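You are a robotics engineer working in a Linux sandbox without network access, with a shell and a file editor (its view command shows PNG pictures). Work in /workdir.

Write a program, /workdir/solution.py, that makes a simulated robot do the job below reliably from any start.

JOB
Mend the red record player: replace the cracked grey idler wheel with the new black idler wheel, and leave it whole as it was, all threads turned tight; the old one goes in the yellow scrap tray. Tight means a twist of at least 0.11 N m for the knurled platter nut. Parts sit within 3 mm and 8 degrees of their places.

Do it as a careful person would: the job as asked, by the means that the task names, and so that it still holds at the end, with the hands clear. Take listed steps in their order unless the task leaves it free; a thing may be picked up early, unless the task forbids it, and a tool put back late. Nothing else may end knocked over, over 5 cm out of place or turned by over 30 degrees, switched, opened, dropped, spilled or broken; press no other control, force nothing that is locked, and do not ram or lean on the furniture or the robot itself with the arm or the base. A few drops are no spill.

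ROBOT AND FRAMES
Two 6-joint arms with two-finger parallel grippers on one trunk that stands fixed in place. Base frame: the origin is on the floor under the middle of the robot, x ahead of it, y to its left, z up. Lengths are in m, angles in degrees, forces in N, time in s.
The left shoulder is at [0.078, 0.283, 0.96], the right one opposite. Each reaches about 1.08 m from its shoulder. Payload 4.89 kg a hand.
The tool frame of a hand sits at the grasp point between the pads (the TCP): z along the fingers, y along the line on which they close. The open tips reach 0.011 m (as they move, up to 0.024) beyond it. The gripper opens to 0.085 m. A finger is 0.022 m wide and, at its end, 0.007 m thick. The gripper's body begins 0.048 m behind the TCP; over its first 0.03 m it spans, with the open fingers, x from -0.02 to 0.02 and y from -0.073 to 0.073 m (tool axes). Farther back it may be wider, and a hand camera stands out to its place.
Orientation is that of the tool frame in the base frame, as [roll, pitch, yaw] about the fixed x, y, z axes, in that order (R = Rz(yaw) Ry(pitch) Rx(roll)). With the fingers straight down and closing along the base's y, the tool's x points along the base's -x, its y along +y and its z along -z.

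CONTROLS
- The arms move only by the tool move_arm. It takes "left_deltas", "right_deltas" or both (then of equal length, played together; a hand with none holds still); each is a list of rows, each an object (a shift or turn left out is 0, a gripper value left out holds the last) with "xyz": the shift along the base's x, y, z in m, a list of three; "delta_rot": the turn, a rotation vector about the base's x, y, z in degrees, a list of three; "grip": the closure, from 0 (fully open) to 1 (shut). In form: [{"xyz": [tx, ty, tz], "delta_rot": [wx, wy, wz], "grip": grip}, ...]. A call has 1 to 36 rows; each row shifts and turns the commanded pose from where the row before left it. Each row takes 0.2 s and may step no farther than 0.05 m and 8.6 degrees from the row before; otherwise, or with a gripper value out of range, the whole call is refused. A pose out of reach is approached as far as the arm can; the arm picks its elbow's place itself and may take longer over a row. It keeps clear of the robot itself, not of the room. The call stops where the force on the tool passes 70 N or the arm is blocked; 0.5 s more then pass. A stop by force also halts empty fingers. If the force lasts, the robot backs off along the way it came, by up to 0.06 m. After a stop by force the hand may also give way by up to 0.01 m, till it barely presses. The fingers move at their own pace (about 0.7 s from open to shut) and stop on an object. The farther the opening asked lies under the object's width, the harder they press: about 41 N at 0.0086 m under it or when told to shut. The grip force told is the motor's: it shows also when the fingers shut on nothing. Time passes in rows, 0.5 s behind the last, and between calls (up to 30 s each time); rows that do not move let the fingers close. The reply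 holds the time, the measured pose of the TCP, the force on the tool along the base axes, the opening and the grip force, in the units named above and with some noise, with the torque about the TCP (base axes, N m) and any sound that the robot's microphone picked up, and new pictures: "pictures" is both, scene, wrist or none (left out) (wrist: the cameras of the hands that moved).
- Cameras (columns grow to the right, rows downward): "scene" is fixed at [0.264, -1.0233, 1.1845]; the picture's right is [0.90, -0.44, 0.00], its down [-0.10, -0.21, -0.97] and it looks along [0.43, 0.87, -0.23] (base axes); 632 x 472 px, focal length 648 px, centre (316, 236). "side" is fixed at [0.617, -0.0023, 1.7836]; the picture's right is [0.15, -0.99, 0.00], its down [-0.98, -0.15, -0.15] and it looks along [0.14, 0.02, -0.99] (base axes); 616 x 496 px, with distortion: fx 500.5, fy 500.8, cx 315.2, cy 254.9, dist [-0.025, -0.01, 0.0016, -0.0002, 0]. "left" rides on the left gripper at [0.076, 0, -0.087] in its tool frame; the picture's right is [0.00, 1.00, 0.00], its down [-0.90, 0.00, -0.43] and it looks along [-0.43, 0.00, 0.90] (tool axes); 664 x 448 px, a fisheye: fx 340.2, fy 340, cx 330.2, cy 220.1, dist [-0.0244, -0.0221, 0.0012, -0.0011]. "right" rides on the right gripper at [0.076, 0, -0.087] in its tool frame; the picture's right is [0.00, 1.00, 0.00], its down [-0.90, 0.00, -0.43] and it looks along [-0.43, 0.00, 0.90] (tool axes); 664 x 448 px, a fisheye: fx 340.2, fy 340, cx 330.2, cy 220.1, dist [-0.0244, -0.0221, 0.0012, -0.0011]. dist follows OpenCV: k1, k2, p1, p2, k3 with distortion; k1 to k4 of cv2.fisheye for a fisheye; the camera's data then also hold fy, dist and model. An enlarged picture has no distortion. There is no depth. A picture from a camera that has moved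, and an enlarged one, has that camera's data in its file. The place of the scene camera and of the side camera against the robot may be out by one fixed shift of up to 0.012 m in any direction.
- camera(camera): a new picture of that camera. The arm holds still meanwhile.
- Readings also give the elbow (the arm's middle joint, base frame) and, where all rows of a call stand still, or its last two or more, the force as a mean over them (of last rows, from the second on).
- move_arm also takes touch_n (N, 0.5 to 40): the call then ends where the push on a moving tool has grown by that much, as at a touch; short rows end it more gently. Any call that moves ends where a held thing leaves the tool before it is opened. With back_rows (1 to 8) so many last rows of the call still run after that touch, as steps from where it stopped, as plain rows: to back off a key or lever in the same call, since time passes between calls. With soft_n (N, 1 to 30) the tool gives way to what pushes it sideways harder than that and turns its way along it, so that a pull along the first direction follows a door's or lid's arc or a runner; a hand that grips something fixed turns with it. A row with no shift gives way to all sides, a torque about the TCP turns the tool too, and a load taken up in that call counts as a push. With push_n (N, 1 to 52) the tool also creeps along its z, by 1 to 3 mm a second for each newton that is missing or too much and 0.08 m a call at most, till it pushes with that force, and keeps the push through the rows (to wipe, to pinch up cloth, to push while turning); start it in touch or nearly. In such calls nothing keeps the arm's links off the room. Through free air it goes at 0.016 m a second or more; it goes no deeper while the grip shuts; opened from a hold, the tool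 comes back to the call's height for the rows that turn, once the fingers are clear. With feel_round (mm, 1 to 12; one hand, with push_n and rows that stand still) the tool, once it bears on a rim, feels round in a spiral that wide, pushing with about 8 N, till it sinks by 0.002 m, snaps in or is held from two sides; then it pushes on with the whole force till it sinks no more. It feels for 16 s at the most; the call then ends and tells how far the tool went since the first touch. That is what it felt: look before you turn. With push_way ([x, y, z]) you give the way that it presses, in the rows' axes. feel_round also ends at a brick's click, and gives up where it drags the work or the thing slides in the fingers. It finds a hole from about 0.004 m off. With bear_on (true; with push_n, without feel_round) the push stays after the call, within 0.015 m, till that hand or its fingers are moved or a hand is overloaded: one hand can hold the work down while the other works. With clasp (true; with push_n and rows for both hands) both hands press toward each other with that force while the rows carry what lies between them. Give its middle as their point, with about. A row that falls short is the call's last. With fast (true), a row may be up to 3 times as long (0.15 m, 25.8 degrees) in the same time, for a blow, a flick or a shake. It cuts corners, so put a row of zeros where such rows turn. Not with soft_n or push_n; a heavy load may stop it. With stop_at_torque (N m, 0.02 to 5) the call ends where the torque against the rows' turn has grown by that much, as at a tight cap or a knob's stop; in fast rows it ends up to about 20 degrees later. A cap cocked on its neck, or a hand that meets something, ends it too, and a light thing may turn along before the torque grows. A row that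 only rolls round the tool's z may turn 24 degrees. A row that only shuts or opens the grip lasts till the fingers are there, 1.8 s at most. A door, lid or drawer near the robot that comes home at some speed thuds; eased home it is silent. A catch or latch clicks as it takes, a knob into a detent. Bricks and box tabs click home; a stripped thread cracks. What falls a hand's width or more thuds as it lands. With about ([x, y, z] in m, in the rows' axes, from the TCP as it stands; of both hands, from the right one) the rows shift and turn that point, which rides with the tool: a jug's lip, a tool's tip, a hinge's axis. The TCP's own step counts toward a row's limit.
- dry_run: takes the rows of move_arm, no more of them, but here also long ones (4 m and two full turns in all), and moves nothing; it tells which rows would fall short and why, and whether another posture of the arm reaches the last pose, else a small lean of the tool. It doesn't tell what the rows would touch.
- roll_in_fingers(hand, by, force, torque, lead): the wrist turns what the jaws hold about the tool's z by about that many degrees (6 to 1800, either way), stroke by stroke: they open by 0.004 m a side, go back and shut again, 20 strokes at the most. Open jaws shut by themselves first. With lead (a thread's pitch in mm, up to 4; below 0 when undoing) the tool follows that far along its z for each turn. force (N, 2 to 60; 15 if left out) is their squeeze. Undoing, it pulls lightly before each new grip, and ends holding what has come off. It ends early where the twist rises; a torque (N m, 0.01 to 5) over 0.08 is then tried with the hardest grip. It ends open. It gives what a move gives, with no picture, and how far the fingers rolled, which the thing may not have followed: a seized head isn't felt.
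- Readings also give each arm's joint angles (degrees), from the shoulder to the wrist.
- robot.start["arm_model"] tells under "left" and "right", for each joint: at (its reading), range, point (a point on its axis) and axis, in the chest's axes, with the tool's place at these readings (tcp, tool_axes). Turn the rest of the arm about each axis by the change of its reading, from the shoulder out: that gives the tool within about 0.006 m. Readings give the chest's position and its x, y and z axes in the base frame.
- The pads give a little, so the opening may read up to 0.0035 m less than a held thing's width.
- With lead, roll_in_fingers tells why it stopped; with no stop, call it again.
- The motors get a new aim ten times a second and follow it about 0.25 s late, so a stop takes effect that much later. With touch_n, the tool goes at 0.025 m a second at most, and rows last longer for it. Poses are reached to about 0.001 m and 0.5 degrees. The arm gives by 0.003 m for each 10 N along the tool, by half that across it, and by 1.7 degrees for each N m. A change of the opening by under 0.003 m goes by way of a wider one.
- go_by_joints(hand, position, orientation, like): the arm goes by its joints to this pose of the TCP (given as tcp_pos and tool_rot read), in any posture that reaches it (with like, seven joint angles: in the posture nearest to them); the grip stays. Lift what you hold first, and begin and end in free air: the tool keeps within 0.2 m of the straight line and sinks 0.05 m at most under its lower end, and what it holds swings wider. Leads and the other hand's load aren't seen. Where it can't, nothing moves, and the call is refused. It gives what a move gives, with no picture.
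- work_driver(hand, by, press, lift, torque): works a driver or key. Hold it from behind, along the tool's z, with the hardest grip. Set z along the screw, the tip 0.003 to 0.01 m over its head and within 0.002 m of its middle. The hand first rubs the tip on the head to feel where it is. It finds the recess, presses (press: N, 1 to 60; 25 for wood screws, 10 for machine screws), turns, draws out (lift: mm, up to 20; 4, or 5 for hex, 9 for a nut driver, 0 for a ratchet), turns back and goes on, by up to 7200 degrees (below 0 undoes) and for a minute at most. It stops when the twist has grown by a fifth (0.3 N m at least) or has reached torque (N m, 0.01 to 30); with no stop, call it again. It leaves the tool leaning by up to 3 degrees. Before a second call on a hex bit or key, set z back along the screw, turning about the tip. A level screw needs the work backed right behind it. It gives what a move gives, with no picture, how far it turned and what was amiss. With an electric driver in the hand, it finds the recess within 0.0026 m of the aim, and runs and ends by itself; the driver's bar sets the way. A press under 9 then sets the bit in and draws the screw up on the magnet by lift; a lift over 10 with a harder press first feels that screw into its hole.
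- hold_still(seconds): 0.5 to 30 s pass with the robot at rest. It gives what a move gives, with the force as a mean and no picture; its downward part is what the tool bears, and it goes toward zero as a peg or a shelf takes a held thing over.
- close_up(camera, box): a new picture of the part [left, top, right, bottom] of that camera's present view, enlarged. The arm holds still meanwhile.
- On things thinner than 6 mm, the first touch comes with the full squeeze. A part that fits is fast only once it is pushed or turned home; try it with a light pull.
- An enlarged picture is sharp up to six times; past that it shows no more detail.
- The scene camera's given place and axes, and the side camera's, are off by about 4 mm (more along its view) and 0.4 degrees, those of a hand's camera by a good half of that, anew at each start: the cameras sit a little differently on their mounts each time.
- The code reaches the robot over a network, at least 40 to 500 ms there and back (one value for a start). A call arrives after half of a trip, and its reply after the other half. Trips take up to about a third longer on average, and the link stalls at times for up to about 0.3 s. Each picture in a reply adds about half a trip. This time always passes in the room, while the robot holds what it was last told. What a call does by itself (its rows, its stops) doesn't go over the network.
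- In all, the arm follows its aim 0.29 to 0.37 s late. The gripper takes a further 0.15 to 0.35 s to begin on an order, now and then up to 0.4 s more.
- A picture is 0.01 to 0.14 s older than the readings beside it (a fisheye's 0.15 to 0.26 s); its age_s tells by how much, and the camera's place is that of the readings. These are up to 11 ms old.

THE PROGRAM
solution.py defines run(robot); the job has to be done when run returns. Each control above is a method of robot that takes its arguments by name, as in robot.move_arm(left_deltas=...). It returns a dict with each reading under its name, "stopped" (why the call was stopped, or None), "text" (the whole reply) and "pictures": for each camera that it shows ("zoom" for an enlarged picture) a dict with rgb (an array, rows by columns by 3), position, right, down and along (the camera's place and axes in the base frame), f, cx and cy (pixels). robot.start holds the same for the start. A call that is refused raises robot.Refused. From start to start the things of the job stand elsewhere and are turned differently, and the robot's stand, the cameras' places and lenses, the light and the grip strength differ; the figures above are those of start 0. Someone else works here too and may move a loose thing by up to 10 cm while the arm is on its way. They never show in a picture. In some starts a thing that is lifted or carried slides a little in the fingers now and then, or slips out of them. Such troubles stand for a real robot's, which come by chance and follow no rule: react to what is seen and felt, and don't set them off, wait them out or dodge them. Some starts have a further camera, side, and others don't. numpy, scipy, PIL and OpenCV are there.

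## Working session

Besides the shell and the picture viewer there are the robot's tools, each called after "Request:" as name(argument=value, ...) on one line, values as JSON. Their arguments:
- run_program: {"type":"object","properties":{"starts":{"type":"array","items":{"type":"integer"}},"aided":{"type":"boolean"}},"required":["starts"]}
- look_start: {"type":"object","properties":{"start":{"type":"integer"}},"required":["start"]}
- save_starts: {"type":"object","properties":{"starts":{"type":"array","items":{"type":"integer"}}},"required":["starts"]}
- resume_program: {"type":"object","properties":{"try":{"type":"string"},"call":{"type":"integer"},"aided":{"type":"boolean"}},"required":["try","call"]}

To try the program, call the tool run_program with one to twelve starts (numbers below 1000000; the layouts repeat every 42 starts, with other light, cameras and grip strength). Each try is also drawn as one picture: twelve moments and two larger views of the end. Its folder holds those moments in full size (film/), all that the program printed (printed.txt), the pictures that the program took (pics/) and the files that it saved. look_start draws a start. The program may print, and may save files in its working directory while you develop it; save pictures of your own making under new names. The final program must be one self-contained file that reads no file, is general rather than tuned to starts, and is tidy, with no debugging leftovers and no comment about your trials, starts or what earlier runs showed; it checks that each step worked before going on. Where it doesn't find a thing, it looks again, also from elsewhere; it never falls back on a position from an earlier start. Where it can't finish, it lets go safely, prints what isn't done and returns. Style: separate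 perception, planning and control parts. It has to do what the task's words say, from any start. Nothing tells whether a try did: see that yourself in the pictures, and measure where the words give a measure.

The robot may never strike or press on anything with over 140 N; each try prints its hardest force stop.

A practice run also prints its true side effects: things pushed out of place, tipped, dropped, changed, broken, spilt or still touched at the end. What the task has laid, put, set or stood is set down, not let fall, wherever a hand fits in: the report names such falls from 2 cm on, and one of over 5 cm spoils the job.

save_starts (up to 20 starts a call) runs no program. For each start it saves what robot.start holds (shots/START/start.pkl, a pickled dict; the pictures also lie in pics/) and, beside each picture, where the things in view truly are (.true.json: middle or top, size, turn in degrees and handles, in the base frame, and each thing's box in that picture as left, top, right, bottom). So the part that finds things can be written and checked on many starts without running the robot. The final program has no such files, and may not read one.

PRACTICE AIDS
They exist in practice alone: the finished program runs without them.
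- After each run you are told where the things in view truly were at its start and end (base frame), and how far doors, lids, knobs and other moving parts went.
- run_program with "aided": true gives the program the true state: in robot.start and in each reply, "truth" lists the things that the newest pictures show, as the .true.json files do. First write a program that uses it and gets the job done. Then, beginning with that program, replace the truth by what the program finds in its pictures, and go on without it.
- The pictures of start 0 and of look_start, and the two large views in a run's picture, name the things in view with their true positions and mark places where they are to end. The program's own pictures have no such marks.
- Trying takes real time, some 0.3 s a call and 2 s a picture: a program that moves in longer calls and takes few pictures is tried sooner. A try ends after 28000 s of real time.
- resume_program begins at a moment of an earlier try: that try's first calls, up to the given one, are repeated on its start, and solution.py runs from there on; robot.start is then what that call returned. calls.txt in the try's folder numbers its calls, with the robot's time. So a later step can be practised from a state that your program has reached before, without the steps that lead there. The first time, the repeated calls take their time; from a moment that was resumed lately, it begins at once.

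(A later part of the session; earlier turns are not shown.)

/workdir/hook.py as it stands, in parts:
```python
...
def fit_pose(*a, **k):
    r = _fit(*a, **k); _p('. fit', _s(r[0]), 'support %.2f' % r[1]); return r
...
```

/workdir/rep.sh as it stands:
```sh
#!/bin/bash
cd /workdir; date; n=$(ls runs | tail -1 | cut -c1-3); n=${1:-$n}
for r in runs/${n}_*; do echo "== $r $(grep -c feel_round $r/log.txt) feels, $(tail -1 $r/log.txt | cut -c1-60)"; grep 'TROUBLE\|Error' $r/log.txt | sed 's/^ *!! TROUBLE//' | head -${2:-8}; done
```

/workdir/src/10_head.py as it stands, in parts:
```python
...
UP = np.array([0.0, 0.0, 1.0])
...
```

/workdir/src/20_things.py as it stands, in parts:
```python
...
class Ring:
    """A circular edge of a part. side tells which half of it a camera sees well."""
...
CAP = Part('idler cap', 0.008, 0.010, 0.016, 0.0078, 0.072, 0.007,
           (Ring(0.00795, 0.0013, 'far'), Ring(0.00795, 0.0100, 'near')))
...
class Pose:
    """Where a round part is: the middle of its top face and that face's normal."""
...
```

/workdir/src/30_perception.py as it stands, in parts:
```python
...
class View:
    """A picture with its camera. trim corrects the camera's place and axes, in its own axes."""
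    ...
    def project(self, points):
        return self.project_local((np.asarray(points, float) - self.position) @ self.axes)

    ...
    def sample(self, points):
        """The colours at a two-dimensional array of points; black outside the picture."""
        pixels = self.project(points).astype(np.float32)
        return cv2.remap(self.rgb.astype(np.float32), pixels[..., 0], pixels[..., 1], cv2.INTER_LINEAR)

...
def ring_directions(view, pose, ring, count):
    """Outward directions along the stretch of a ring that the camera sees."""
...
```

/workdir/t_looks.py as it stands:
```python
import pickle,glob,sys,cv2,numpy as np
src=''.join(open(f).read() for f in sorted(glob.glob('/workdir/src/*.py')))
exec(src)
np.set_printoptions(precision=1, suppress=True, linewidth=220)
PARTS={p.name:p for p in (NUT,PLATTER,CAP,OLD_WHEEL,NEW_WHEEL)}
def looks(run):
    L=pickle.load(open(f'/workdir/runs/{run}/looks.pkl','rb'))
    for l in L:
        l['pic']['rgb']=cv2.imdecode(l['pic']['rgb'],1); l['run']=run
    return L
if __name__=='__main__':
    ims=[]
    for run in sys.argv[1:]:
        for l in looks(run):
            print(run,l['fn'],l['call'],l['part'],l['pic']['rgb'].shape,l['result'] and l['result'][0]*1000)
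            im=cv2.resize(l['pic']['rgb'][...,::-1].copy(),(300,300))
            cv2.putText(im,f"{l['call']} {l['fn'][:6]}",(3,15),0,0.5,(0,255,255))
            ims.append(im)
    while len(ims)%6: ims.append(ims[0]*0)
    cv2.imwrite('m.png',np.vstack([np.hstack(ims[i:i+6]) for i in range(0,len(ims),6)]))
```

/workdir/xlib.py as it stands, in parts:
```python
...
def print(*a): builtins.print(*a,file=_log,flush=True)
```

Request:
run_program(starts=[10,27,5,0,18,30,21,6], aided=true)

```text
start 10: the program ran to its end; ended at 445 s after 207 calls; force stops 0; side effects: none; picture: runs/021_start10/film.png
truly, at the start (base frame, m): red record player middle [0.876, 0.135, 0.78], turned -128.0 degrees; black idler wheel middle [1.015, -0.152, 0.74], turned -88.0 degrees; record platter middle [0.895, 0.161, 0.802], turned -128.0 degrees; knurled platter nut middle [0.895, 0.161, 0.828], turned -128.0 degrees; player scrap top [0.785, -0.146, 0.734], turned -70.0 degrees; yellow scrap tray middle [0.785, -0.146, 0.744], turned -70.0 degrees
truly, at the end (base frame, m): red record player middle [0.876, 0.136, 0.78], turned -128.0 degrees; black idler wheel middle [0.838, 0.154, 0.787], turned -75.0 degrees; record platter middle [0.896, 0.161, 0.802], turned -127.0 degrees; knurled platter nut middle [0.896, 0.161, 0.828], turned -1.0 degrees; cracked grey idler wheel middle [0.79, -0.149, 0.738], turned -128.0 degrees; player scrap top [0.785, -0.146, 0.734], turned -70.0 degrees; yellow scrap tray middle [0.785, -0.146, 0.744], turned -70.0 degrees

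start 27: the program ran to its end; ended at 522 s after 208 calls; force stops 0; side effects: none; picture: runs/021_start27/film.png
truly, at the start (base frame, m): red record player middle [0.913, 0.291, 0.78], turned -79.0 degrees; black idler wheel middle [1.021, -0.122, 0.743], turned 71.0 degrees; record platter middle [0.906, 0.322, 0.802], turned -79.0 degrees; knurled platter nut middle [0.906, 0.322, 0.828], turned -79.0 degrees; player scrap top [0.79, -0.038, 0.734], turned -98.0 degrees; yellow scrap tray middle [0.79, -0.038, 0.744], turned -98.0 degrees
truly, at the end (base frame, m): red record player middle [0.912, 0.291, 0.78], turned -79.0 degrees; black idler wheel middle [0.874, 0.273, 0.787], turned 84.0 degrees; record platter middle [0.906, 0.322, 0.802], turned -79.0 degrees; white idler cap middle [0.874, 0.273, 0.797], turned -78.0 degrees; knurled platter nut middle [0.906, 0.322, 0.828], turned 70.0 degrees; cracked grey idler wheel middle [0.792, -0.041, 0.738], turned -122.0 degrees; player scrap top [0.791, -0.039, 0.734], turned -98.0 degrees

start 5: the program ran to its end; ended at 447 s after 208 calls; force stops 0; side effects: none; picture: runs/021_start5/film.png
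truly, at the start (base frame, m): red record player middle [0.818, 0.167, 0.78], turned -80.0 degrees; black idler wheel middle [0.956, -0.163, 0.742], turned -101.0 degrees; record platter middle [0.812, 0.199, 0.802], turned -80.0 degrees; knurled platter nut middle [0.812, 0.199, 0.828], turned -80.0 degrees; player scrap top [0.732, -0.154, 0.734], turned -111.0 degrees; yellow scrap tray middle [0.732, -0.154, 0.744], turned -111.0 degrees
truly, at the end (base frame, m): red record player middle [0.818, 0.167, 0.78], turned -80.0 degrees; black idler wheel middle [0.779, 0.151, 0.787], turned -80.0 degrees; record platter middle [0.813, 0.199, 0.802], turned -80.0 degrees; white idler cap middle [0.779, 0.151, 0.797], turned -80.0 degrees; knurled platter nut middle [0.813, 0.199, 0.828], turned 71.0 degrees; cracked grey idler wheel middle [0.734, -0.154, 0.738], turned -131.0 degrees; player scrap top [0.732, -0.154, 0.734], turned -111.0 degrees; yellow scrap tray middle [0.732, -0.154, 0.744], turned -111.0 degrees

start 0: the program ran to its end; ended at 513 s after 223 calls; force stops 0; side effects: none; picture: runs/021_start0/film.png
truly, at the start (base frame, m): red record player middle [0.819, 0.198, 0.78], turned -48.0 degrees; black idler wheel middle [0.94, -0.222, 0.734], turned -83.0 degrees; record platter middle [0.798, 0.222, 0.802], turned -48.0 degrees; knurled platter nut middle [0.798, 0.222, 0.828], turned -48.0 degrees; player scrap top [0.696, -0.094, 0.734], turned -92.0 degrees; yellow scrap tray middle [0.696, -0.094, 0.744], turned -92.0 degrees; new spares board middle [0.841, -0.071, 0.734], turned -88.0 degrees
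truly, at the end (base frame, m): red record player middle [0.819, 0.198, 0.78], turned -48.0 degrees; black idler wheel middle [0.795, 0.163, 0.787], turned -78.0 degrees; record platter middle [0.798, 0.222, 0.802], turned -48.0 degrees; white idler cap middle [0.795, 0.163, 0.797], turned -48.0 degrees; knurled platter nut middle [0.798, 0.222, 0.828], turned 92.0 degrees; cracked grey idler wheel middle [0.696, -0.097, 0.738], turned -130.0 degrees; player scrap top [0.696, -0.094, 0.734], turned -92.0 degrees

start 18: the program ran to its end; ended at 479 s after 208 calls; force stops 0; side effects: none; picture: runs/021_start18/film.png
truly, at the start (base frame, m): red record player middle [0.869, 0.094, 0.78], turned -96.0 degrees; black idler wheel middle [1.04, -0.162, 0.734], turned 163.0 degrees; record platter middle [0.872, 0.126, 0.802], turned -96.0 degrees; knurled platter nut middle [0.872, 0.126, 0.828], turned -96.0 degrees; player scrap top [0.772, -0.241, 0.734], turned -102.0 degrees; yellow scrap tray middle [0.772, -0.241, 0.744], turned -102.0 degrees
truly, at the end (base frame, m): red record player middle [0.869, 0.094, 0.78], turned -96.0 degrees; black idler wheel middle [0.827, 0.089, 0.787], turned 170.0 degrees; record platter middle [0.872, 0.126, 0.802], turned -96.0 degrees; knurled platter nut middle [0.872, 0.126, 0.828], turned 30.0 degrees; cracked grey idler wheel middle [0.779, -0.247, 0.738], turned -133.0 degrees; player scrap top [0.772, -0.241, 0.734], turned -102.0 degrees; yellow scrap tray middle [0.772, -0.241, 0.744], turned -102.0 degrees

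start 30: the program ran to its end; ended at 514 s after 220 calls; force stops 0; side effects: none; picture: runs/021_start30/film.png
truly, at the start (base frame, m): red record player middle [0.848, 0.189, 0.78], turned -109.0 degrees; black idler wheel middle [0.909, -0.153, 0.743], turned -51.0 degrees; record platter middle [0.859, 0.22, 0.802], turned -109.0 degrees; knurled platter nut middle [0.859, 0.22, 0.828], turned -109.0 degrees; player scrap top [0.741, -0.117, 0.734], turned -77.0 degrees; yellow scrap tray middle [0.741, -0.117, 0.744], turned -77.0 degrees; new spares board middle [0.89, -0.114, 0.734], turned -88.0 degrees
truly, at the end (base frame, m): red record player middle [0.848, 0.19, 0.78], turned -109.0 degrees; black idler wheel middle [0.806, 0.195, 0.787], turned -36.0 degrees; record platter middle [0.859, 0.22, 0.802], turned -109.0 degrees; knurled platter nut middle [0.859, 0.22, 0.829], turned 38.0 degrees; cracked grey idler wheel middle [0.743, -0.118, 0.738], turned -128.0 degrees; player scrap top [0.741, -0.117, 0.734], turned -77.0 degrees; yellow scrap tray middle [0.741, -0.117, 0.744], turned -77.0 degrees

start 21: the program ran to its end; ended at 604 s after 287 calls; force stops 0; side effects: none; picture: runs/021_start21/film.png
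truly, at the start (base frame, m): red record player middle [0.792, 0.322, 0.78], turned -110.0 degrees; black idler wheel middle [0.858, -0.052, 0.743], turned -132.0 degrees; record platter middle [0.803, 0.352, 0.802], turned -110.0 degrees; knurled platter nut middle [0.803, 0.352, 0.828], turned -110.0 degrees; player scrap top [0.714, 0.022, 0.734], turned -75.0 degrees; yellow scrap tray middle [0.714, 0.022, 0.744], turned -75.0 degrees
truly, at the end (base frame, m): red record player middle [0.793, 0.322, 0.78], turned -110.0 degrees; black idler wheel middle [0.751, 0.327, 0.787], turned -132.0 degrees; record platter middle [0.803, 0.352, 0.802], turned -109.0 degrees; white idler cap middle [0.751, 0.327, 0.797], turned -106.0 degrees; knurled platter nut middle [0.803, 0.352, 0.828], turned 35.0 degrees; cracked grey idler wheel middle [0.718, 0.022, 0.738], turned -121.0 degrees; player scrap top [0.714, 0.022, 0.734], turned -75.0 degrees

start 6: the program ran to its end; ended at 564 s after 226 calls; force stops 0; side effects: none; picture: runs/021_start6/film.png
truly, at the start (base frame, m): red record player middle [0.825, 0.13, 0.78], turned -51.0 degrees; black idler wheel middle [0.837, -0.239, 0.742], turned 81.0 degrees; record platter middle [0.805, 0.155, 0.802], turned -51.0 degrees; knurled platter nut middle [0.805, 0.155, 0.828], turned -51.0 degrees; player scrap top [0.693, -0.197, 0.734], turned -108.0 degrees; yellow scrap tray middle [0.693, -0.197, 0.744], turned -108.0 degrees
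truly, at the end (base frame, m): red record player middle [0.825, 0.13, 0.78], turned -51.0 degrees; black idler wheel middle [0.798, 0.097, 0.787], turned 83.0 degrees; record platter middle [0.804, 0.155, 0.802], turned -51.0 degrees; white idler cap middle [0.799, 0.097, 0.797], turned -52.0 degrees; knurled platter nut middle [0.805, 0.155, 0.828], turned 106.0 degrees; cracked grey idler wheel middle [0.693, -0.199, 0.738], turned -134.0 degrees; player scrap top [0.693, -0.198, 0.734], turned -108.0 degrees; yellow scrap tray middle [0.693, -0.198, 0.744], turned -108.0 degrees
```

```bash
cd /workdir && ./rep.sh; cat runs/021_*/printed.txt; grep -h 'right trim\|calibrate_camera' runs/021_*/log.txt; for r in runs/021_*; do echo $r; grep -A14 'nip_up' $r/log.txt | grep -o 'tz [-0-9.]*' | tr '\n' ' '; echo; done
```

```text
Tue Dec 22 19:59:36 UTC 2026
== runs/021_start0 0 feels, cpu 11.89944775
 the idler cap did not snap on @call 139
== runs/021_start10 0 feels, cpu 10.08343307
== runs/021_start18 1 feels, cpu 10.11434687
== runs/021_start21 3 feels, cpu 14.486543641
 the idler cap did not snap on @call 144
 the idler cap did not snap on @call 164
 the idler cap did not snap on @call 181
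 the idler cap is not seen on its seat @call 200
 the fingers did not shut on the idler cap @call 207
== runs/021_start27 1 feels, cpu 9.801648496
== runs/021_start30 1 feels, cpu 10.595767244
 the platter missed its place @call 150
== runs/021_start5 1 feels, cpu 9.708063415
== runs/021_start6 2 feels, cpu 9.916538832
 the platter missed its place @call 153
 = calibrate_camera [P[796.2 220.7 834.8] t0.0, 0.7394, [-1.7  1.4 -2.5 -2.6 -1.1 -0.6]]
right trim [ 3.5  0.2 -0.   0.   0.   0. ]
 = calibrate_camera [P[896.3 161.8 834.8] t0.0, 0.7654, [-0.6 -0.4  1.7 -1.3  1.3  0.6]]
right trim [-1.1 -0.3  8.9  0.   0.   0. ]
 = calibrate_camera [P[873.4 125.5 834.8] t0.0, 0.7524, [ 2.4 -0.9 -0.9 -2.5  0.9  1. ]]
right trim [-2.2 -0.8 -2.7  0.   0.   0. ]
 = calibrate_camera [P[804.5 352.6 835. ] t0.0, 0.785, [ 0.9 -0.5 -5.9 -1.7  2.   1.3]]
right trim [-1.1  1.2  5.   0.   0.   0. ]
 = calibrate_camera [P[906.2 321.2 834.7] t0.0, 0.7785, [ 0.1 -0.4 -0.1 -0.7  0.3 -0.4]]
right trim [-0.7 -1.1 -2.9  0.   0.   0. ]
 = calibrate_camera [P[859.4 220.7 834.8] t0.0, 0.798, [-0.5  1.1 -1.3 -1.2  0.5  0.4]]
right trim [-1.2  0.8 -1.8  0.   0.   0. ]
 = calibrate_camera [P[813.9 198.5 834.8] t0.0, 0.7589, [-1.3  1.2 -4.6  0.7  0.3  1.3]]
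right trim [ 0.2  0.5 -2.7  0.   0.   0. ]
 = calibrate_camera [P[803.6 155.5 834.7] t0.0, 0.772, [ 0.3  2.1  2.6 -0.8  0.  -0.2]]
right trim [ 1.6  2.5 -2.9  0.   0.   0. ]
runs/021_start0
tz 0.11 tz 0.16 tz 0.15 tz 0.19 tz 0.2 tz 0.19 tz 0.49 tz 0.59 tz -0.01 tz -0.03 tz -0.01 
runs/021_start10
tz 0.16 tz 0.16 tz 0.16 tz 0.17 tz 0.21 tz 0.2 tz 0.32 tz 0.37 tz -0.02 tz -0.02 tz -0.01 
runs/021_start18
tz 0.13 tz 0.18 tz 0.14 tz 0.16 tz 0.23 tz 0.2 tz 0.3 tz 0.47 tz -0.01 tz -0.02 tz -0.02 
runs/021_start21
tz 0.14 tz 0.2 tz 0.19 tz 0.03 tz 0.18 tz 0.22 tz 0.33 tz 0.01 tz 0.05 tz 0.02 
runs/021_start27
tz 0.14 tz 0.15 tz 0.21 tz 0.17 tz 0.21 tz 0.19 tz 0.35 tz 0.49 tz 0.01 tz -0.03 tz 0.0 
runs/021_start30
tz 0.13 tz 0.16 tz 0.15 tz 0.21 tz 0.22 tz -0.02 tz 0.0 tz -0.03 
runs/021_start5
tz 0.15 tz 0.17 tz 0.16 tz 0.21 tz 0.18 tz 0.2 tz 0.26 tz 0.4 tz -0.02 tz 0.0 tz 0.01 
runs/021_start6
tz 0.16 tz 0.17 tz 0.18 tz 0.08 tz 0.2 tz 0.18 tz 0.26 tz 0.42 tz -0.03 tz 0.04 tz -0.03 
```

```bash
cd /workdir && show(){ awk -v a="#$2 " -v b="#$3 " 'index($0,a){p=1} p{print} index($0,b){exit}' runs/$1/log.txt | grep -v '\. fit' | sed 's/stopped in row/stop/; s/(left hand): //; s/the force on the tool changed by as much as was asked.*arm back.//; s/; the commanded pose is now the[a-z ]*//; s/the force on the tool changed by as much as was asked; the/F/' | cut -c1-${4:-230}; }; declare -f show > show.sh; show 021_start0 128 156; echo; show 021_start30 143 151; echo; show 021_start6 143 154
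```

```text
   #128 close_up {'camera': 'left', 'box': [255, 161, 411, 318]}
      T black idler wheel [0.795, 0.163, 0.787] [0.782, 0.791]
   = follow_part P[794.2 162.1 790.1] t0.5
  = look_closely P[793.9 161.9 790.8] t0.0
> put_on idler cap
 > take idler cap
  > bring_within_reach idler cap
  > pick left idler cap .
   > approach left idler cap .
    #129 t294 l 10  F[714.   83.4 793.3] y43 t0 f [0.9, 0.3, 0.3] tz -0.01 gap 29.6  
    > look_closely left idler cap P[714.1  83.3 739.8] t0.0
     #130 close_up {'camera': 'left', 'box': [283, 193, 377, 287]}
        T white idler cap [0.715, 0.084, 0.735] [0.73, 0.74]
     = follow_part P[713.9  83.7 739.7] t1.0
    = look_closely P[713.8  83.6 739.8] t0.0
    #131 t296 l 4  F[714.2  84.3 767.6] y43 t0 f [0.6, -0.9, 0.1] tz -0.01 gap 29.6  
    #132 t298 l 5 {'touch_n': 4.0} F[713.4  83.3 757.3] y43 t0 f [-0.7, -0.3, 0.5] tz 0.02 gap 29.6  
   = approach P[713.8  83.6 739.8] t0.0
   #133 t300 l 2  F[713.4  83.3 757.4] y43 t0 f [0.3, -0.4, 0.2] tz -0.03 gap 15.9  
 > lower_onto_post 42.5 0.0022
  #134 t304 l 15  F[793.4 162.2 836. ] y43 t0 f [0.3, -0.7, 0.7] tz 0.02 gap 15.9  
  > check_hold left
   #135 close_up {'camera': 'left', 'box': [278, 234, 383, 339]}
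      T black idler wheel [0.795, 0.163, 0.787] [0.782, 0.791]
      T white idler cap [0.795, 0.163, 0.814] [0.808, 0.819]
    = follow_part P[794.2 162.5 818.4] t5.3
   = find_held_part P[794.5 162.7 818.1] t7.8
  #136 t306 l 2  F[790.2 161.  830.2] y42 t8 f [-0.3, 0.5, -1.4] tz -0.01 gap 15.9  
  #137 t309 l 10 {'touch_n': 4.0} F[790.  161.9 820.5] y42 t8 f [0.8, 0.1, 0.9] tz 0.01 gap 15.9 stop 9 F c 
 #138 t312 l 12 {'touch_n': 13.0} F[790.  161.8 820.4] y42 t8 f [0.0, -0.7, 4.0] tz -0.05 gap 15.9 stop 11 F  
 #139 t315 l 12 {'touch_n': 22.0} F[790.7 162.1 818. ] y42 t9 f [-4.6, 4.0, 22.4] tz -0.01 gap 15.9  heard: snap
 !! TROUBLE the idler cap did not snap on @call 139
> free_hands
 #140 t317 l 8 {'touch_n': 12.0} F[790.2 162.2 818.1] y42 t8 f [2.6, 2.0, -5.0] tz -0.01 gap 15.9  
 > park left
  > set_down left F[710.4  83.7 757.4] y42 t8
   #141 t321 l 14  F[709.4  82.2 774.6] y43 t8 f [-0.2, 0.3, 0.0] tz 0.01 gap 15.9  heard: pop
   #142 t322 l 2  F[711.7  84.3 768.8] y42 t8 f [-0.1, 0.3, 0.3] tz 0.0 gap 15.9  
   #143 t325 l 12 {'touch_n': 3.0} F[710.4  85.6 757.1] y42 t8 f [0.7, -0.2, 0.1] tz -0.02 gap 15.9 stop 10 F  
   #144 t327 l 1  F[711.   84.1 757. ] y42 t8 f [0.0, 0.5, -0.3] tz -0.01 gap 30.0  
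   #145 t328 l 2  F[711.1  84.3 792.3] y42 t8 f [0.0, -0.2, -0.5] tz -0.01 gap 30.0  
 #146 t329 l 2  F[711.   84.3 812.4] y42 t8 f [0.8, -0.4, -0.5] tz -0.02 gap 30.0  
> put_on idler cap
 > take idler cap
  > bring_within_reach idler cap
  > pick left idler cap .
   > approach left idler cap .
    #147 t331 l 7  F[714.4  86.2 791. ] y43 t0 f [-0.7, 0.9, 0.1] tz -0.03 gap 30.0  
    > look_closely left idler cap P[714.   85.9 739.8] t0.0
     #148 close_up {'camera': 'left', 'box': [283, 194, 378, 289]}
        T white idler cap [0.715, 0.086, 0.735] [0.73, 0.74]
     = follow_part P[713.9  85.6 740. ] t1.4
    = look_closely P[714.   85.7 739.8] t0.0
    #149 t334 l 4  F[713.1  86.9 768.4] y43 t0 f [0.8, -0.1, 0.9] tz 0.02 gap 30.0  
    #150 t335 l 5 {'touch_n': 4.0} F[715.   86.  755.5] y43 t0 f [1.0, 0.5, 1.3] tz -0.03 gap 30.0  
   = approach P[714.   85.7 739.8] t0.0
   #151 t337 l 2  F[715.   86.  755.6] y43 t0 f [1.2, -0.2, 0.4] tz -0.02 gap 16.1  
 > lower_onto_post 42.5 0.0022
  #152 t341 l 15  F[793.2 162.7 835. ] y43 t0 f [-0.9, 0.0, -0.2] tz -0.03 gap 16.1  
  > check_hold left
   #153 close_up {'camera': 'left', 'box': [278, 233, 384, 339]}
      T black idler wheel [0.795, 0.163, 0.787] [0.782, 0.791]
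      T white idler cap [0.794, 0.163, 0.814] [0.809, 0.819]
    = follow_part P[792.5 162.4 819.2] t5.1
   = find_held_part P[792.8 162.6 818. ] t3.9
  #154 t343 l 2  F[793.4 162.3 829.4] y43 t4 f [-0.4, -0.3, -0.5] tz 0.0 gap 16.1  
  #155 t346 l 10 {'touch_n': 4.0} F[794.1 163.6 818.7] y43 t4 f [-0.6, 0.5, 1.5] tz -0.01 gap 16.1 stop 9 F c 
 #156 t348 l 12 {'touch_n': 13.0} F[793.8 164.  817.3] y43 t4 f [-2.1, 3.1, 0.8] tz 0.01 gap 16.1 stop 10 F  heard: snap

     #143 close_up {'camera': 'left', 'box': [253, 170, 398, 316]}
        T record platter [0.894, 0.433, 0.748] [0.73, 0.767]
     = follow_part P[895.6 433.6 765.8] t0.3
    = look_closely P[895.1 433.8 766.8] t0.0
    #144 t316 l 4  F[895.2 434.2 793.8] y-19 t0 f [-0.6, 0.1, -0.1] tz 0.01 gap 51.9  
    #145 t318 l 7 {'touch_n': 4.0} F[894.7 433.9 778.4] y-19 t0 f [-1.0, 0.4, -0.8] tz 0.0 gap 51.9  
   = approach P[895.1 433.8 766.8] t0.0
   #146 t321 l 2  F[894.6 433.6 778.4] y-19 t0 f [-1.6, -0.2, 0.3] tz 0.07 gap 38.0  
 > lower_onto_post -19.15 0.0015
  #147 t326 l 19  F[858.6 221.2 887.4] y-19 t0 f [-1.0, -0.6, -2.8] tz 0.0 gap 38.0  
  > check_hold left
   #148 close_up {'camera': 'left', 'box': [243, 206, 412, 375]}
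      T record platter [0.859, 0.221, 0.858] [0.839, 0.876]
    = follow_part P[859.5 222.4 875.8] t0.5
   = find_held_part P[859.9 222.3 875.1] t0.2
  #149 t328 l 2  F[858.1 220.  881.1] y-19 t0 f [0.4, 0.8, -4.0] tz 0.0 gap 38.0  
  #150 t336 l 35 {'touch_n': 7.7} F[858.3 219.8 832.5] y-19 t0 f [-0.3, 0.5, 3.6] tz -0.03 gap 38.0  
  !! TROUBLE the platter missed its place @call 150
> free_hands
 #151 t342 l 27 {'touch_n': 12.0} F[858.1 219.5 882.8] y-19 t0 f [1.0, -0.5, -4.3] tz -0.02 gap 38.0  

     #143 close_up {'camera': 'left', 'box': [253, 174, 399, 320]}
        T record platter [0.715, 0.361, 0.748] [0.73, 0.767]
     = follow_part P[713.8 361.2 765.9] t0.5
    = look_closely P[713.5 360.9 766.7] t0.0
    #144 t345 l 4  F[713.  360.5 794.6] y39 t0 f [0.0, 0.4, -0.2] tz -0.03 gap 52.0  
    #145 t348 l 7 {'touch_n': 4.0} F[713.8 360.4 778.2] y39 t0 f [-0.2, -0.2, 0.0] tz -0.02 gap 52.0  
   = approach P[713.5 360.9 766.7] t0.0
   #146 t350 l 2  F[713.8 360.4 778.1] y39 t0 f [0.3, -0.3, 1.5] tz 0.07 gap 37.9  
 > lower_onto_post 38.98 0.0015
  #147 t355 l 19  F[802.8 155.  886.1] y39 t0 f [-0.6, -0.2, -3.5] tz 0.01 gap 37.9  
  > check_hold left
   #148 close_up {'camera': 'left', 'box': [244, 211, 412, 379]}
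      T record platter [0.804, 0.156, 0.854] [0.835, 0.872]
    = follow_part P[800.8 154.5 874.7] t2.9
   = find_held_part P[802.9 156.2 870.8] t0.6
  #149 t358 l 2  F[803.6 154.5 882.8] y39 t1 f [-0.2, 0.4, -4.0] tz 0.07 gap 37.9  
  #150 t363 l 34 {'touch_n': 7.7} F[803.5 154.9 852.7] y39 t1 f [1.1, 0.5, -1.1] tz 0.02 gap 37.9 stop 25 F  
  #151 t365 l 14 {'touch_n': 7.7} F[803.5 154.9 852.7] y39 t1 f [0.2, -0.3, -2.1] tz 0.02 gap 37.9 stop 5 F c 
  #152 t369 l 5 {'push_n': 10.0, 'feel_round': 4.0} F[803.8 154.8 834.9] y39 t0 f [0.4, -0.1, -1.1] tz 0.01 gap 37.9 stop 5 it sank and bears again, or is held from two sides; the comm the left tool went since the first touch: [0.
  #153 t371 l 2 {'touch_n': 7.7} F[803.8 154.8 834.9] y39 t1 f [-1.6, 0.1, 4.5] tz 0.0 gap 37.9  
  !! TROUBLE the platter missed its place @call 153
> free_hands
 #154 t377 l 27 {'touch_n': 12.0} F[803.8 155.  885.2] y39 t0 f [0.1, 0.2, -3.1] tz 0.02 gap 37.9  
```

```bash
cd /workdir && . ./show.sh; show 021_start21 136 222 200 | grep -v '^ *> \|T black' | head -120; grep -B6 feel_round runs/021_*/log.txt | grep -o 'start[0-9]*/log.txt.*\(feel_round.*\|T [a-z ]*\)' | sed 's/log.txt//; s/ \+/ /g' | cut -c1-60,200-300 | head -40
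```

```text
  #136 t289 l 15  F[751.2 327.2 836.6] y-20 t0 f [0.3, -0.3, -0.5] tz -0.03 gap 16.0  
   #137 close_up {'camera': 'left', 'box': [275, 227, 382, 334]}
      T white idler cap [0.75, 0.328, 0.815] [0.81, 0.82]
    = follow_part P[752.1 328.2 819.7] t4.1
   = find_held_part P[752.1 328.3 820.5] t8.9
  #138 t292 l 5  F[748.8 325.3 827.6] y-19 t9 f [0.0, -0.4, -0.5] tz 0.0 gap 16.0  
  #139 t294 l 10 {'touch_n': 4.0} F[747.8 325.6 820.1] y-19 t9 f [-0.1, -0.1, 1.1] tz -0.01 gap 16.0 stop 9 F c 
  #140 t295 l 5 {'touch_n': 4.0} F[747.9 325.5 820.1] y-19 t9 f [0.2, 0.3, 1.3] tz 0.01 gap 16.0 stop 3 F c 
  #141 t303 l 5 {'push_n': 10.0, 'feel_round': 4.0} F[748.  325.7 818.1] y-19 t9 f [-0.9, -2.2, 1.3] tz -0.02 gap 16.0 stop 5 it sank and bears again, or is held from two sides; the comm the left tool
  #142 t304 l 3 {'touch_n': 4.0} F[748.1 325.7 818.1] y-19 t9 f [-1.4, -2.2, 0.4] tz -0.01 gap 16.0 stop 3 F c 
 #143 t306 l 12 {'touch_n': 13.0} F[748.1 325.8 818.1] y-19 t9 f [-1.4, -2.4, 1.2] tz -0.03 gap 16.0 stop 8 F c 
 #144 t310 l 12 {'touch_n': 22.0} F[748.1 325.8 817.4] y-19 t9 f [0.1, -1.0, 2.5] tz -0.01 gap 16.0 stop 12 F  
 !! TROUBLE the idler cap did not snap on @call 144
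 #145 t312 l 8 {'touch_n': 12.0} F[747.8 326.6 831.9] y-20 t9 f [0.6, -0.8, -0.9] tz 0.0 gap 16.0  heard: pop
   #146 t316 l 14  F[650.4 394.  769.2] y-20 t9 f [0.2, 1.0, -0.6] tz -0.01 gap 16.0  
   #147 t318 l 12 {'touch_n': 3.0} F[651.  395.1 756.5] y-20 t9 f [0.4, 0.5, 0.7] tz 0.04 gap 16.0 stop 11 F  
   #148 t320 l 1  F[651.  395.1 756.5] y-20 t9 f [0.1, 0.0, 0.2] tz -0.03 gap 29.7  
   #149 t322 l 2  F[651.3 395.  791.4] y-20 t9 f [0.8, -1.0, 0.6] tz 0.0 gap 29.7  
 #150 t324 l 2  F[651.7 394.1 811.4] y-20 t9 f [0.5, -0.6, 0.7] tz -0.01 gap 29.7  
    #151 t326 l 7  F[654.2 396.8 792.3] y-20 t0 f [0.3, 0.5, -0.4] tz 0.02 gap 29.7  
     #152 close_up {'camera': 'left', 'box': [281, 189, 377, 284]}
        T white idler cap [0.653, 0.396, 0.735] [0.73, 0.74]
     = follow_part P[654.4 396.9 740.2] t0.2
    = look_closely P[654.6 396.9 740. ] t0.0
    #153 t328 l 4  F[653.4 397.  768.8] y-20 t0 f [0.8, 0.2, 0.3] tz -0.04 gap 29.7  
    #154 t330 l 5 {'touch_n': 4.0} F[654.3 396.9 756.3] y-20 t0 f [0.4, -0.1, 0.4] tz -0.01 gap 29.7  
   = approach P[654.6 396.9 740. ] t0.0
   #155 t331 l 2  F[654.3 396.9 756.3] y-20 t0 f [0.0, -1.3, -0.4] tz 0.02 gap 15.9  
  #156 t335 l 15  F[752.  327.8 835.8] y-20 t0 f [0.0, 0.0, 0.1] tz -0.02 gap 15.9  
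   #157 close_up {'camera': 'left', 'box': [275, 228, 383, 335]}
      T white idler cap [0.751, 0.328, 0.814] [0.809, 0.819]
    = follow_part P[752.3 329.  819.5] t4.1
   = find_held_part P[752.4 329.1 819.8] t7.1
  #158 t337 l 2  F[749.4 325.3 827.3] y-20 t7 f [0.5, -0.1, 0.5] tz -0.01 gap 15.9  
  #159 t338 l 10 {'touch_n': 4.0} F[749.8 324.8 822.2] y-20 t7 f [-2.0, -0.6, 0.2] tz 0.01 gap 15.9 stop 6 F c 
  #160 t340 l 6 {'touch_n': 4.0} F[750.  324.6 822.5] y-20 t7 f [-1.3, 0.0, 1.2] tz 0.02 gap 15.9 stop 3 F c 
  #161 t344 l 5 {'push_n': 10.0, 'feel_round': 4.0} F[749.3 325.  817.9] y-20 t6 f [-2.2, -0.8, 2.1] tz 0.02 gap 15.9 stop 5 it sank and bears again, or is held from two sides; the comm the left tool 
  #162 t345 l 3 {'touch_n': 4.0} F[749.4 325.1 817.9] y-20 t6 f [0.5, 0.0, 1.2] tz 0.0 gap 15.9 stop 3 F c 
 #163 t347 l 12 {'touch_n': 13.0} F[749.4 325.2 817.9] y-20 t6 f [-1.4, -2.2, 0.6] tz -0.01 gap 15.9 stop 6 F c 
 #164 t350 l 12 {'touch_n': 22.0} F[749.9 325.  816.8] y-20 t6 f [0.3, -0.3, 2.7] tz 0.01 gap 15.9 stop 12 F  
 !! TROUBLE the idler cap did not snap on @call 164
 #165 t353 l 8 {'touch_n': 12.0} F[750.  325.5 831.3] y-20 t6 f [0.6, -0.1, 0.2] tz -0.03 gap 15.9  heard: pop
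   #166 t356 l 14  F[651.8 394.4 767.5] y-20 t7 f [-0.5, -1.3, 0.0] tz 0.0 gap 15.9  
   #167 t359 l 12 {'touch_n': 3.0} F[652.8 393.9 756.1] y-20 t7 f [1.0, -0.6, 1.1] tz -0.02 gap 15.9 stop 10 F  
   #168 t360 l 1  F[652.8 393.9 756.2] y-20 t7 f [-0.2, 0.1, 0.0] tz 0.02 gap 30.0  
   #169 t362 l 2  F[651.8 392.9 790.6] y-20 t7 f [0.4, -0.1, 0.7] tz -0.01 gap 30.0  
 #170 t363 l 2  F[651.7 393.  810.9] y-20 t7 f [0.8, -0.8, 0.5] tz 0.05 gap 30.0  
    #171 t364 l 4  F[655.4 396.3 792.6] y-20 t0 f [-0.7, 1.0, -0.2] tz 0.01 gap 30.0  
     #172 close_up {'camera': 'left', 'box': [281, 188, 377, 283]}
        T white idler cap [0.653, 0.396, 0.735] [0.73, 0.74]
     = follow_part P[654.8 396.5 739.9] t0.3
    = look_closely P[654.8 396.5 740. ] t0.0
    #173 t366 l 4  F[656.3 397.5 768.5] y-20 t0 f [0.2, 0.5, 0.0] tz -0.04 gap 30.0  
    #174 t368 l 5 {'touch_n': 4.0} F[654.8 397.2 756.5] y-20 t0 f [-0.5, -0.1, 0.2] tz -0.01 gap 30.0  
   = approach P[654.8 396.5 740. ] t0.0
   #175 t370 l 2  F[654.8 397.2 756.5] y-20 t0 f [-0.1, -0.2, 0.9] tz 0.01 gap 15.9  
  #176 t374 l 15  F[751.8 326.7 834.5] y-20 t0 f [0.9, 0.6, -1.4] tz 0.03 gap 15.9  
   #177 close_up {'camera': 'left', 'box': [275, 228, 383, 335]}
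      T white idler cap [0.751, 0.327, 0.813] [0.808, 0.818]
    = follow_part P[752.4 328.  818. ] t4.3
   = find_held_part P[751.9 326.6 818.7] t10.7
  #178 t376 l 5  F[751.2 330.7 827.7] y-19 t11 f [0.5, -1.0, 0.5] tz 0.01 gap 15.9  
  #179 t378 l 10 {'touch_n': 4.0} F[750.3 331.  819.5] y-19 t11 f [-0.5, 0.7, 0.8] tz 0.0 gap 15.9 stop 8 F c 
 #180 t381 l 12 {'touch_n': 13.0} F[750.8 330.9 819. ] y-19 t11 f [-1.1, -1.3, 3.5] tz -0.01 gap 15.9 stop 10 F  
 #181 t384 l 12 {'touch_n': 22.0} F[750.6 331.  817.4] y-19 t11 f [-2.4, 0.3, 3.8] tz 0.01 gap 15.9 stop 12 F  
 !! TROUBLE the idler cap did not snap on @call 181
 #182 t386 l 8 {'touch_n': 12.0} F[750.8 330.4 832.3] y-19 t11 f [0.4, 0.4, -0.4] tz 0.01 gap 15.9  
   #183 t390 l 14  F[653.5 399.1 769.8] y-20 t11 f [-0.3, 0.3, 0.0] tz 0.02 gap 15.9  
   #184 t393 l 12 {'touch_n': 3.0} F[653.8 399.1 756.6] y-20 t11 f [-0.7, 0.2, -0.1] tz -0.01 gap 15.9 stop 10 F  
   #185 t394 l 1  F[653.7 399.  757. ] y-20 t11 f [0.6, -0.5, 1.6] tz -0.01 gap 30.1  
   #186 t395 l 2  F[653.1 399.1 792.2] y-20 t11 f [0.3, 0.8, -0.1] tz 0.01 gap 30.1  
 #187 t396 l 2  F[653.9 400.5 812.2] y-20 t11 f [-1.1, -0.9, -0.7] tz 0.03 gap 30.1  
    #188 t398 l 7  F[654.5 396.7 794.3] y-19 t0 f [-0.1, -0.2, 0.1] tz 0.0 gap 30.1  
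     #189 close_up {'camera': 'left', 'box': [281, 188, 376, 284]}
        T white idler cap [0.653, 0.396, 0.735] [0.73, 0.74]
     = follow_part P[654.9 396.2 740.3] t0.3
    = look_closely P[655.  396.1 740. ] t0.0
    #190 t400 l 4  F[655.1 395.9 767.9] y-20 t0 f [-0.3, 0.8, 0.0] tz 0.0 gap 30.1  
    #191 t402 l 5 {'touch_n': 4.0} F[653.9 395.3 757.5] y-20 t0 f [-0.9, -0.2, 0.3] tz 0.01 gap 30.1  
   = approach P[655.  396.1 740. ] t0.0
   #192 t404 l 2  F[653.9 395.3 757.5] y-20 t0 f [0.4, 0.3, 0.4] tz 0.01 gap 16.0  
  #193 t407 l 15  F[751.6 327.9 836. ] y-20 t0 f [-0.1, -0.6, -0.4] tz 0.01 gap 16.0  
   #194 close_up {'camera': 'left', 'box': [276, 228, 382, 334]}
      T white idler cap [0.751, 0.328, 0.813] [0.808, 0.819]
    = follow_part P[752.7 328.9 818.5] t5.4
   = find_held_part P[752.7 329.1 818.8] t8.3
  #195 t409 l 2  F[748.7 325.2 828.9] y-20 t8 f [-1.1, 0.1, 0.2] tz 0.0 gap 16.0  
  #196 t411 l 10 {'touch_n': 4.0} F[748.2 325.1 820.6] y-20 t8 f [0.1, -0.2, 0.0] tz 0.02 gap 16.0 stop 9 F c 
 #197 t414 l 12 {'touch_n': 13.0} F[748.3 325.  818.6] y-20 t8 f [-1.8, 1.0, 0.4] tz 0.0 gap 16.0 stop 11 F  heard: snap
  #198 t416 l 1  F[748.3 325.  818.6] y-20 t8 f [-0.1, -0.4, 0.3] tz -0.02 gap 29.8  
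  #199 t417 l 4  F[748.7 324.8 853.8] y-20 t8 f [-0.5, 1.1, 0.0] tz -0.02 gap 29.8  
   #200 close_up {'camera': 'left', 'box': [277, 182, 373, 279]}
      T white idler cap [0.75, 0.327, 0.797] [0.792, 0.802]
   = follow_part P[747.9 328.5 807.7] t5.7
  = look_closely P[747.3 328.7 808.7] t5.7
  !! TROUBLE the idler cap is not seen on its seat @call 200
 #201 t418 l 2  F[748.1 325.4 872.8] y-20 t8 f [0.1, 0.2, -0.3] tz 0.01 gap 29.8  
    #202 t420 l 4  F[743.4 331.3 859.8] y-20 t6 f [-0.1, -0.3, -0.2] tz 0.02 gap 29.8  
     #203 close_up {'camera': 'left', 'box': [281, 188, 377, 284]}
        T white idler cap [0.75, 0.327, 0.797] [0.792, 0.802]
     = follow_part P[747.8 329.6 807.8] t9.4
    = look_closely P[747.  330.  809.1] t9.4
    #204 t422 l 4  F[744.  333.5 836.8] y-20 t9 f [0.3, -0.6, -0.4] tz -0.05 gap 29.8  
    #205 t424 l 5 {'touch_n': 4.0} F[745.5 331.7 825.7] y-20 t9 f [0.7, -0.4, -0.8] tz -0.01 gap 29.8  
   = approach P[747.  330.  809.1] t9.4
   #206 t425 l 2  F[745.5 331.7 825.7] y-20 t9 f [-0.1, 0.0, -0.4] tz 0.01 gap 0.0  
   #207 t427 l 1  F[745.5 331.7 825.7] y-20 t9 f [0.0, 0.2, 0.0] tz 0.02 gap 30.1  
   !! TROUBLE the fingers did not shut on the idler cap @call 207
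 #208 t428 l 2  F[744.5 332.2 845.5] y-20 t9 f [0.2, 0.0, 0.6] tz 0.0 gap 30.1  
    #209 t430 l 4  F[740.2 334.8 860.5] y-19 t9 f [0.4, -0.5, 0.5] tz 0.02 gap 30.1  
     #210 close_up {'camera': 'left', 'box': [281, 188, 377, 283]}
        T white idler cap [0.75, 0.327, 0.797] [0.792, 0.802]
     = follow_part P[750.2 328.1 803.1] t7.0
    = look_closely P[750.9 327.7 802. ] t7.0
    #211 t431 l 4  F[745.1 330.  853.2] y-19 t7 f [0.4, -0.5, 1.3] tz 0.02 gap 30.1  
     #212 close_up {'camera': 'left', 'box': [282, 188, 377, 284]}
        T white idler cap [0.75, 0.327, 0.797] [0.792, 0.802]
     = follow_part P[749.8 328.2 803.6] t7.5
    = look_closely P[750.8 327.8 802. ] t7.5
    #213 t433 l 4  F[747.3 328.7 830.4] y-19 t8 f [-0.9, -0.3, -0.3] tz 0.03 gap 30.1  
start18/: #127 t292 l 5 {'push_n': 10.0, 'feel_round': 4.0} ides; the comm the left tool went since the first touch: [-0.001, 0.0003, 0.0001]
start21/: #126 t273 l 5 {'push_n': 10.0, 'feel_round': 4.0} sides; the comm the left tool went since the first touch: [-0.0004, -0.0003, -0.0141]
start21/: #141 t303 l 5 {'push_n': 10.0, 'feel_round': 4.0} o sides; the comm the left tool went since the first touch: [-0.0004, 0.0, -0.0016] | heard: snap
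start21/: #161 t344 l 5 {'push_n': 10.0, 'feel_round': 4.0}  sides; the comm the left tool went since the first touch: [-0.0009, 0.0004, -0.0046] | heard: snap
start27/: #127 t318 l 5 {'push_n': 10.0, 'feel_round': 4.0}  sides; the comm the left tool went since the first touch: [0.0009, 0.0001, 0.0]
start30/: #167 t380 l 5 {'push_n': 10.0, 'feel_round': 4.0} wo sides; the comm the left tool went since the first touch: [0.001, 0.0001, -0.018]
start5/: #152 t320 l 5 {'push_n': 10.0, 'feel_round': 4.0} Fdes; the comm the left tool went since the first touch: [0.0007, 0.0006, -0.018]
start6/: #152 t369 l 5 {'push_n': 10.0, 'feel_round': 4.0} Fsides; the comm the left tool went since the first touch: [0.0002, -0.0001, -0.018]
start6/: #170 t418 l 5 {'push_n': 10.0, 'feel_round': 4.0} Fsides; the comm the left tool went since the first touch: [-0.0007, 0.0002, -0.018]
```

```bash
cd /workdir && cat > t_cap.py <<'EOF'
from t_looks import *
ims=[]
for run,calls in (('021_start21',(137,152,200,203)),('021_start0',(135,130)),('021_start27',None),('021_start6',None)):
    for l in looks(run):
        if l['part']=='idler cap' and l['fn']=='follow_part' and (calls is None or l['call'] in calls):
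            v=View(l['pic'],l['trim']); im=l['pic']['rgb'][...,::-1].copy()
            p=Pose(*l['result'])
            for r in CAP.rings:
                P=p.top-r.depth*p.axis+r.radius*ring_directions(v,p,r,24)
                for q in v.project(P): cv2.circle(im,tuple(np.round(q).astype(int)),2,(0,0,255),-1)
            im=im[132:532,132:532].copy(); cv2.putText(im,f"{run[4:]} {l['call']} t{p.tilt:.0f}",(3,15),0,0.5,(0,255,255)); ims.append(im)
ims=ims[:12]
while len(ims)%4: ims.append(ims[0]*0)
cv2.imwrite('m.png',np.vstack([np.hstack(ims[i:i+4]) for i in range(0,len(ims),4)]))
EOF
python t_cap.py
```

```text
(no output)
```

View /workdir/m.png

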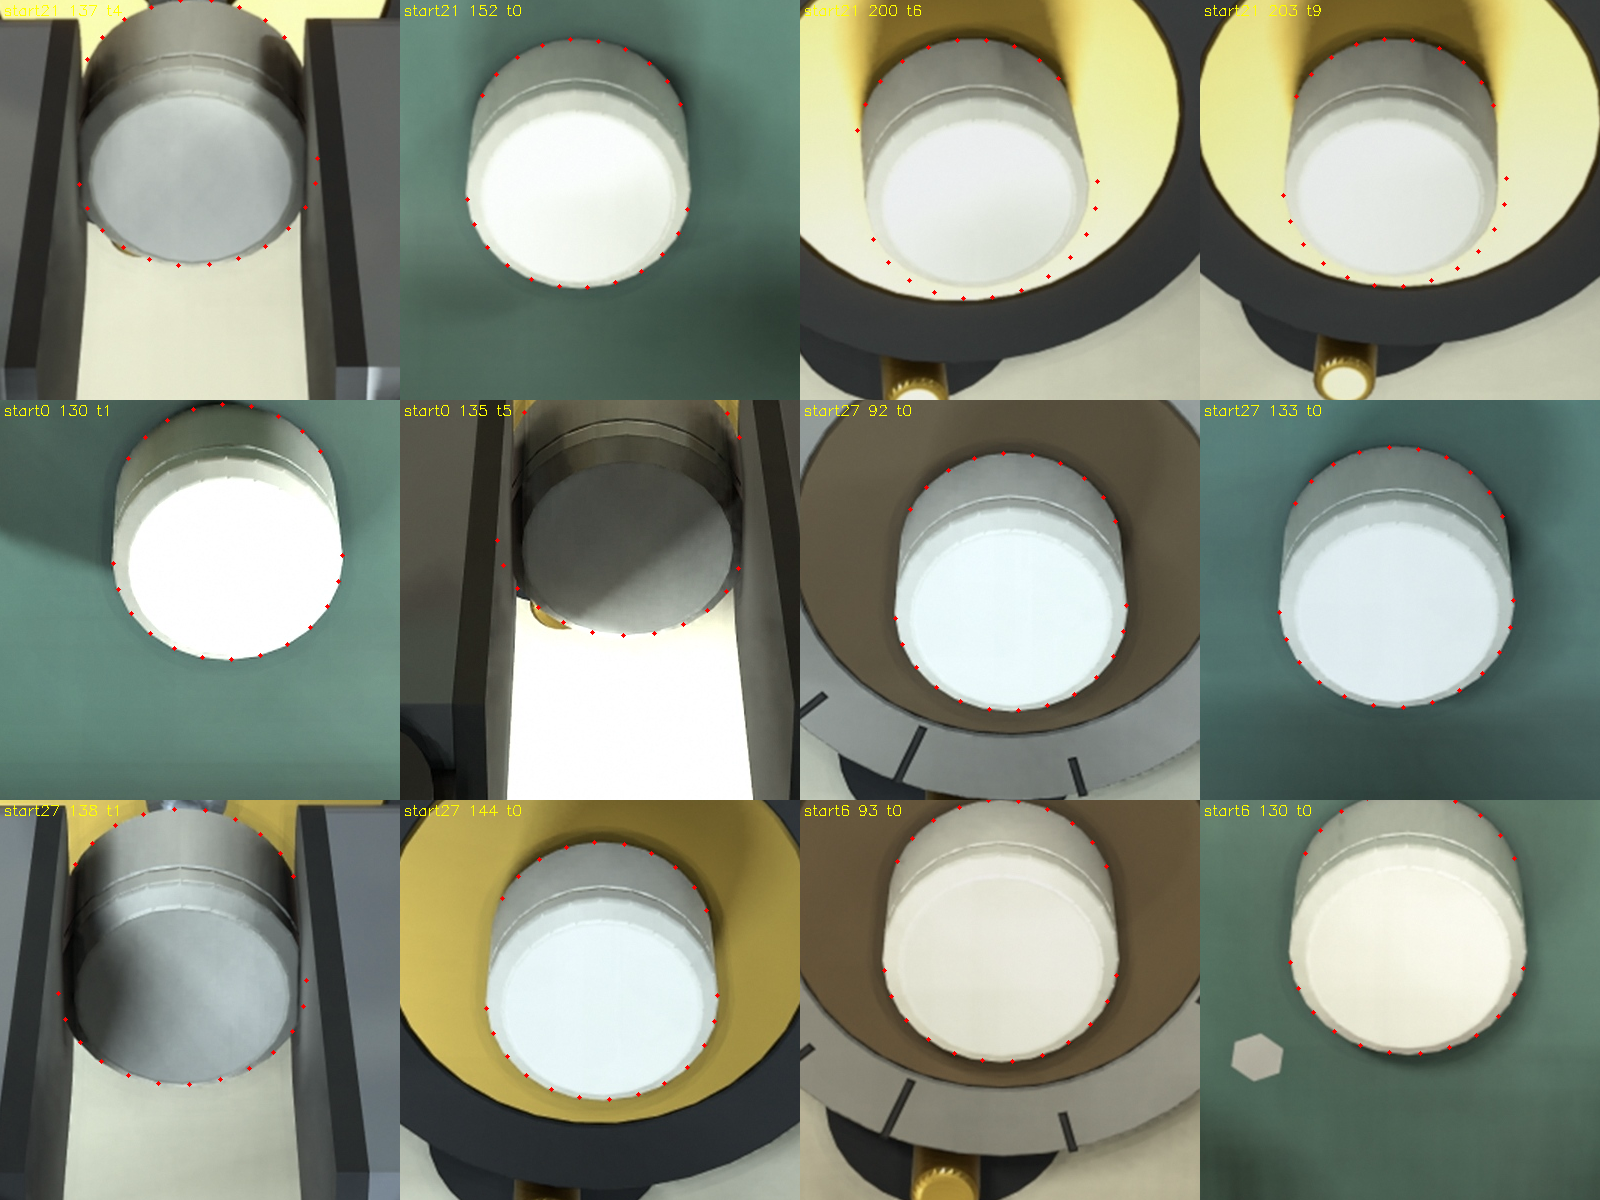

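```bash
cd /workdir && cat > t_cap2.py <<'EOF'
from t_looks import *
import os
# mean edge strength over (radius, depth) for caps that stand on the bench
acc={}
for p in sorted(glob.glob('runs/021*')):
    for l in looks(os.path.basename(p)):
        if l['part']=='idler cap' and l['fn']=='follow_part' and l['result'] is not None and l['result'][0][2]<0.745:
            v=View(l['pic'],l['trim']); top=l['result'][0]
            top=v.position+(top-v.position)*(0.74-v.position[2])/(top[2]-v.position[2])
            pose,s,_=fit_pose([l['pic']],l['trim'],CAP.rings,Pose(top))
            g=v.rgb.astype(np.float32)**0.8
            g=cv2.GaussianBlur(g,(0,0),1.0)
            m=np.sqrt((cv2.Sobel(g,cv2.CV_32F,1,0)**2+cv2.Sobel(g,cv2.CV_32F,0,1)**2).sum(2))
            v.rgb=np.dstack([m]*3)
            rs=np.arange(6.0,8.5,0.1); ds=np.arange(0,11,0.2)
            out=ring_directions(v,pose,Ring(1),96); near=ring_directions(v,pose,Ring(1,0,'near'),96);far=ring_directions(v,pose,Ring(1,0,'far'),96)
            acc.setdefault('top all',[]).append(np.median(v.sample(pose.top+out[None]*rs[:,None,None]/1000)[...,0],1))
            acc.setdefault('top near',[]).append(np.median(v.sample(pose.top+near[None]*rs[:,None,None]/1000)[...,0],1))
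            acc.setdefault('top far',[]).append(np.median(v.sample(pose.top+far[None]*rs[:,None,None]/1000)[...,0],1))
            acc.setdefault('side',[]).append(np.median(v.sample(pose.top+near[None]*0.00795-ds[:,None,None]/1000*UP)[...,0],1))
for k,a in acc.items():
    x=ds if k=='side' else rs
    print(k,' '.join('%.1f:%.0f'%p for p in zip(x,np.mean(a,0))))
EOF
python t_cap2.py
```

```text
top all 6.0:1 6.1:1 6.2:1 6.3:1 6.4:2 6.5:5 6.6:8 6.7:12 6.8:15 6.9:14 7.0:16 7.1:15 7.2:10 7.3:4 7.4:3 7.5:4 7.6:3 7.7:3 7.8:3 7.9:3 8.0:4 8.1:4 8.2:5 8.3:5 8.4:5
top near 6.0:1 6.1:1 6.2:1 6.3:1 6.4:2 6.5:3 6.6:6 6.7:10 6.8:14 6.9:20 7.0:24 7.1:19 7.2:9 7.3:3 7.4:2 7.5:2 7.6:2 7.7:2 7.8:2 7.9:2 8.0:3 8.1:10 8.2:23 8.3:32 8.4:36
top far 6.0:1 6.1:1 6.2:1 6.3:2 6.4:4 6.5:8 6.6:16 6.7:22 6.8:20 6.9:12 7.0:8 7.1:6 7.2:27 7.3:69 7.4:38 7.5:17 7.6:13 7.7:7 7.8:4 7.9:3 8.0:3 8.1:3 8.2:3 8.3:3 8.4:3
side 0.0:3 0.2:4 0.4:9 0.6:19 0.8:29 1.0:37 1.2:47 1.4:54 1.6:48 1.8:31 2.0:13 2.2:6 2.4:8 2.6:14 2.8:28 3.0:28 3.2:16 3.4:26 3.6:29 3.8:14 4.0:5 4.2:3 4.4:3 4.6:3 4.8:3 5.0:3 5.2:3 5.4:3 5.6:3 5.8:3 6.0:3 6.2:3 6.4:3 6.6:3 6.8:3 7.0:3 7.2:3 7.4:3 7.6:4 7.8:4 8.0:5 8.2:6 8.4:7 8.6:8 8.8:9 9.0:11 9.2:14 9.4:18 9.6:29 9.8:45 10.0:54 10.2:45 10.4:25 10.6:15 10.8:14
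```

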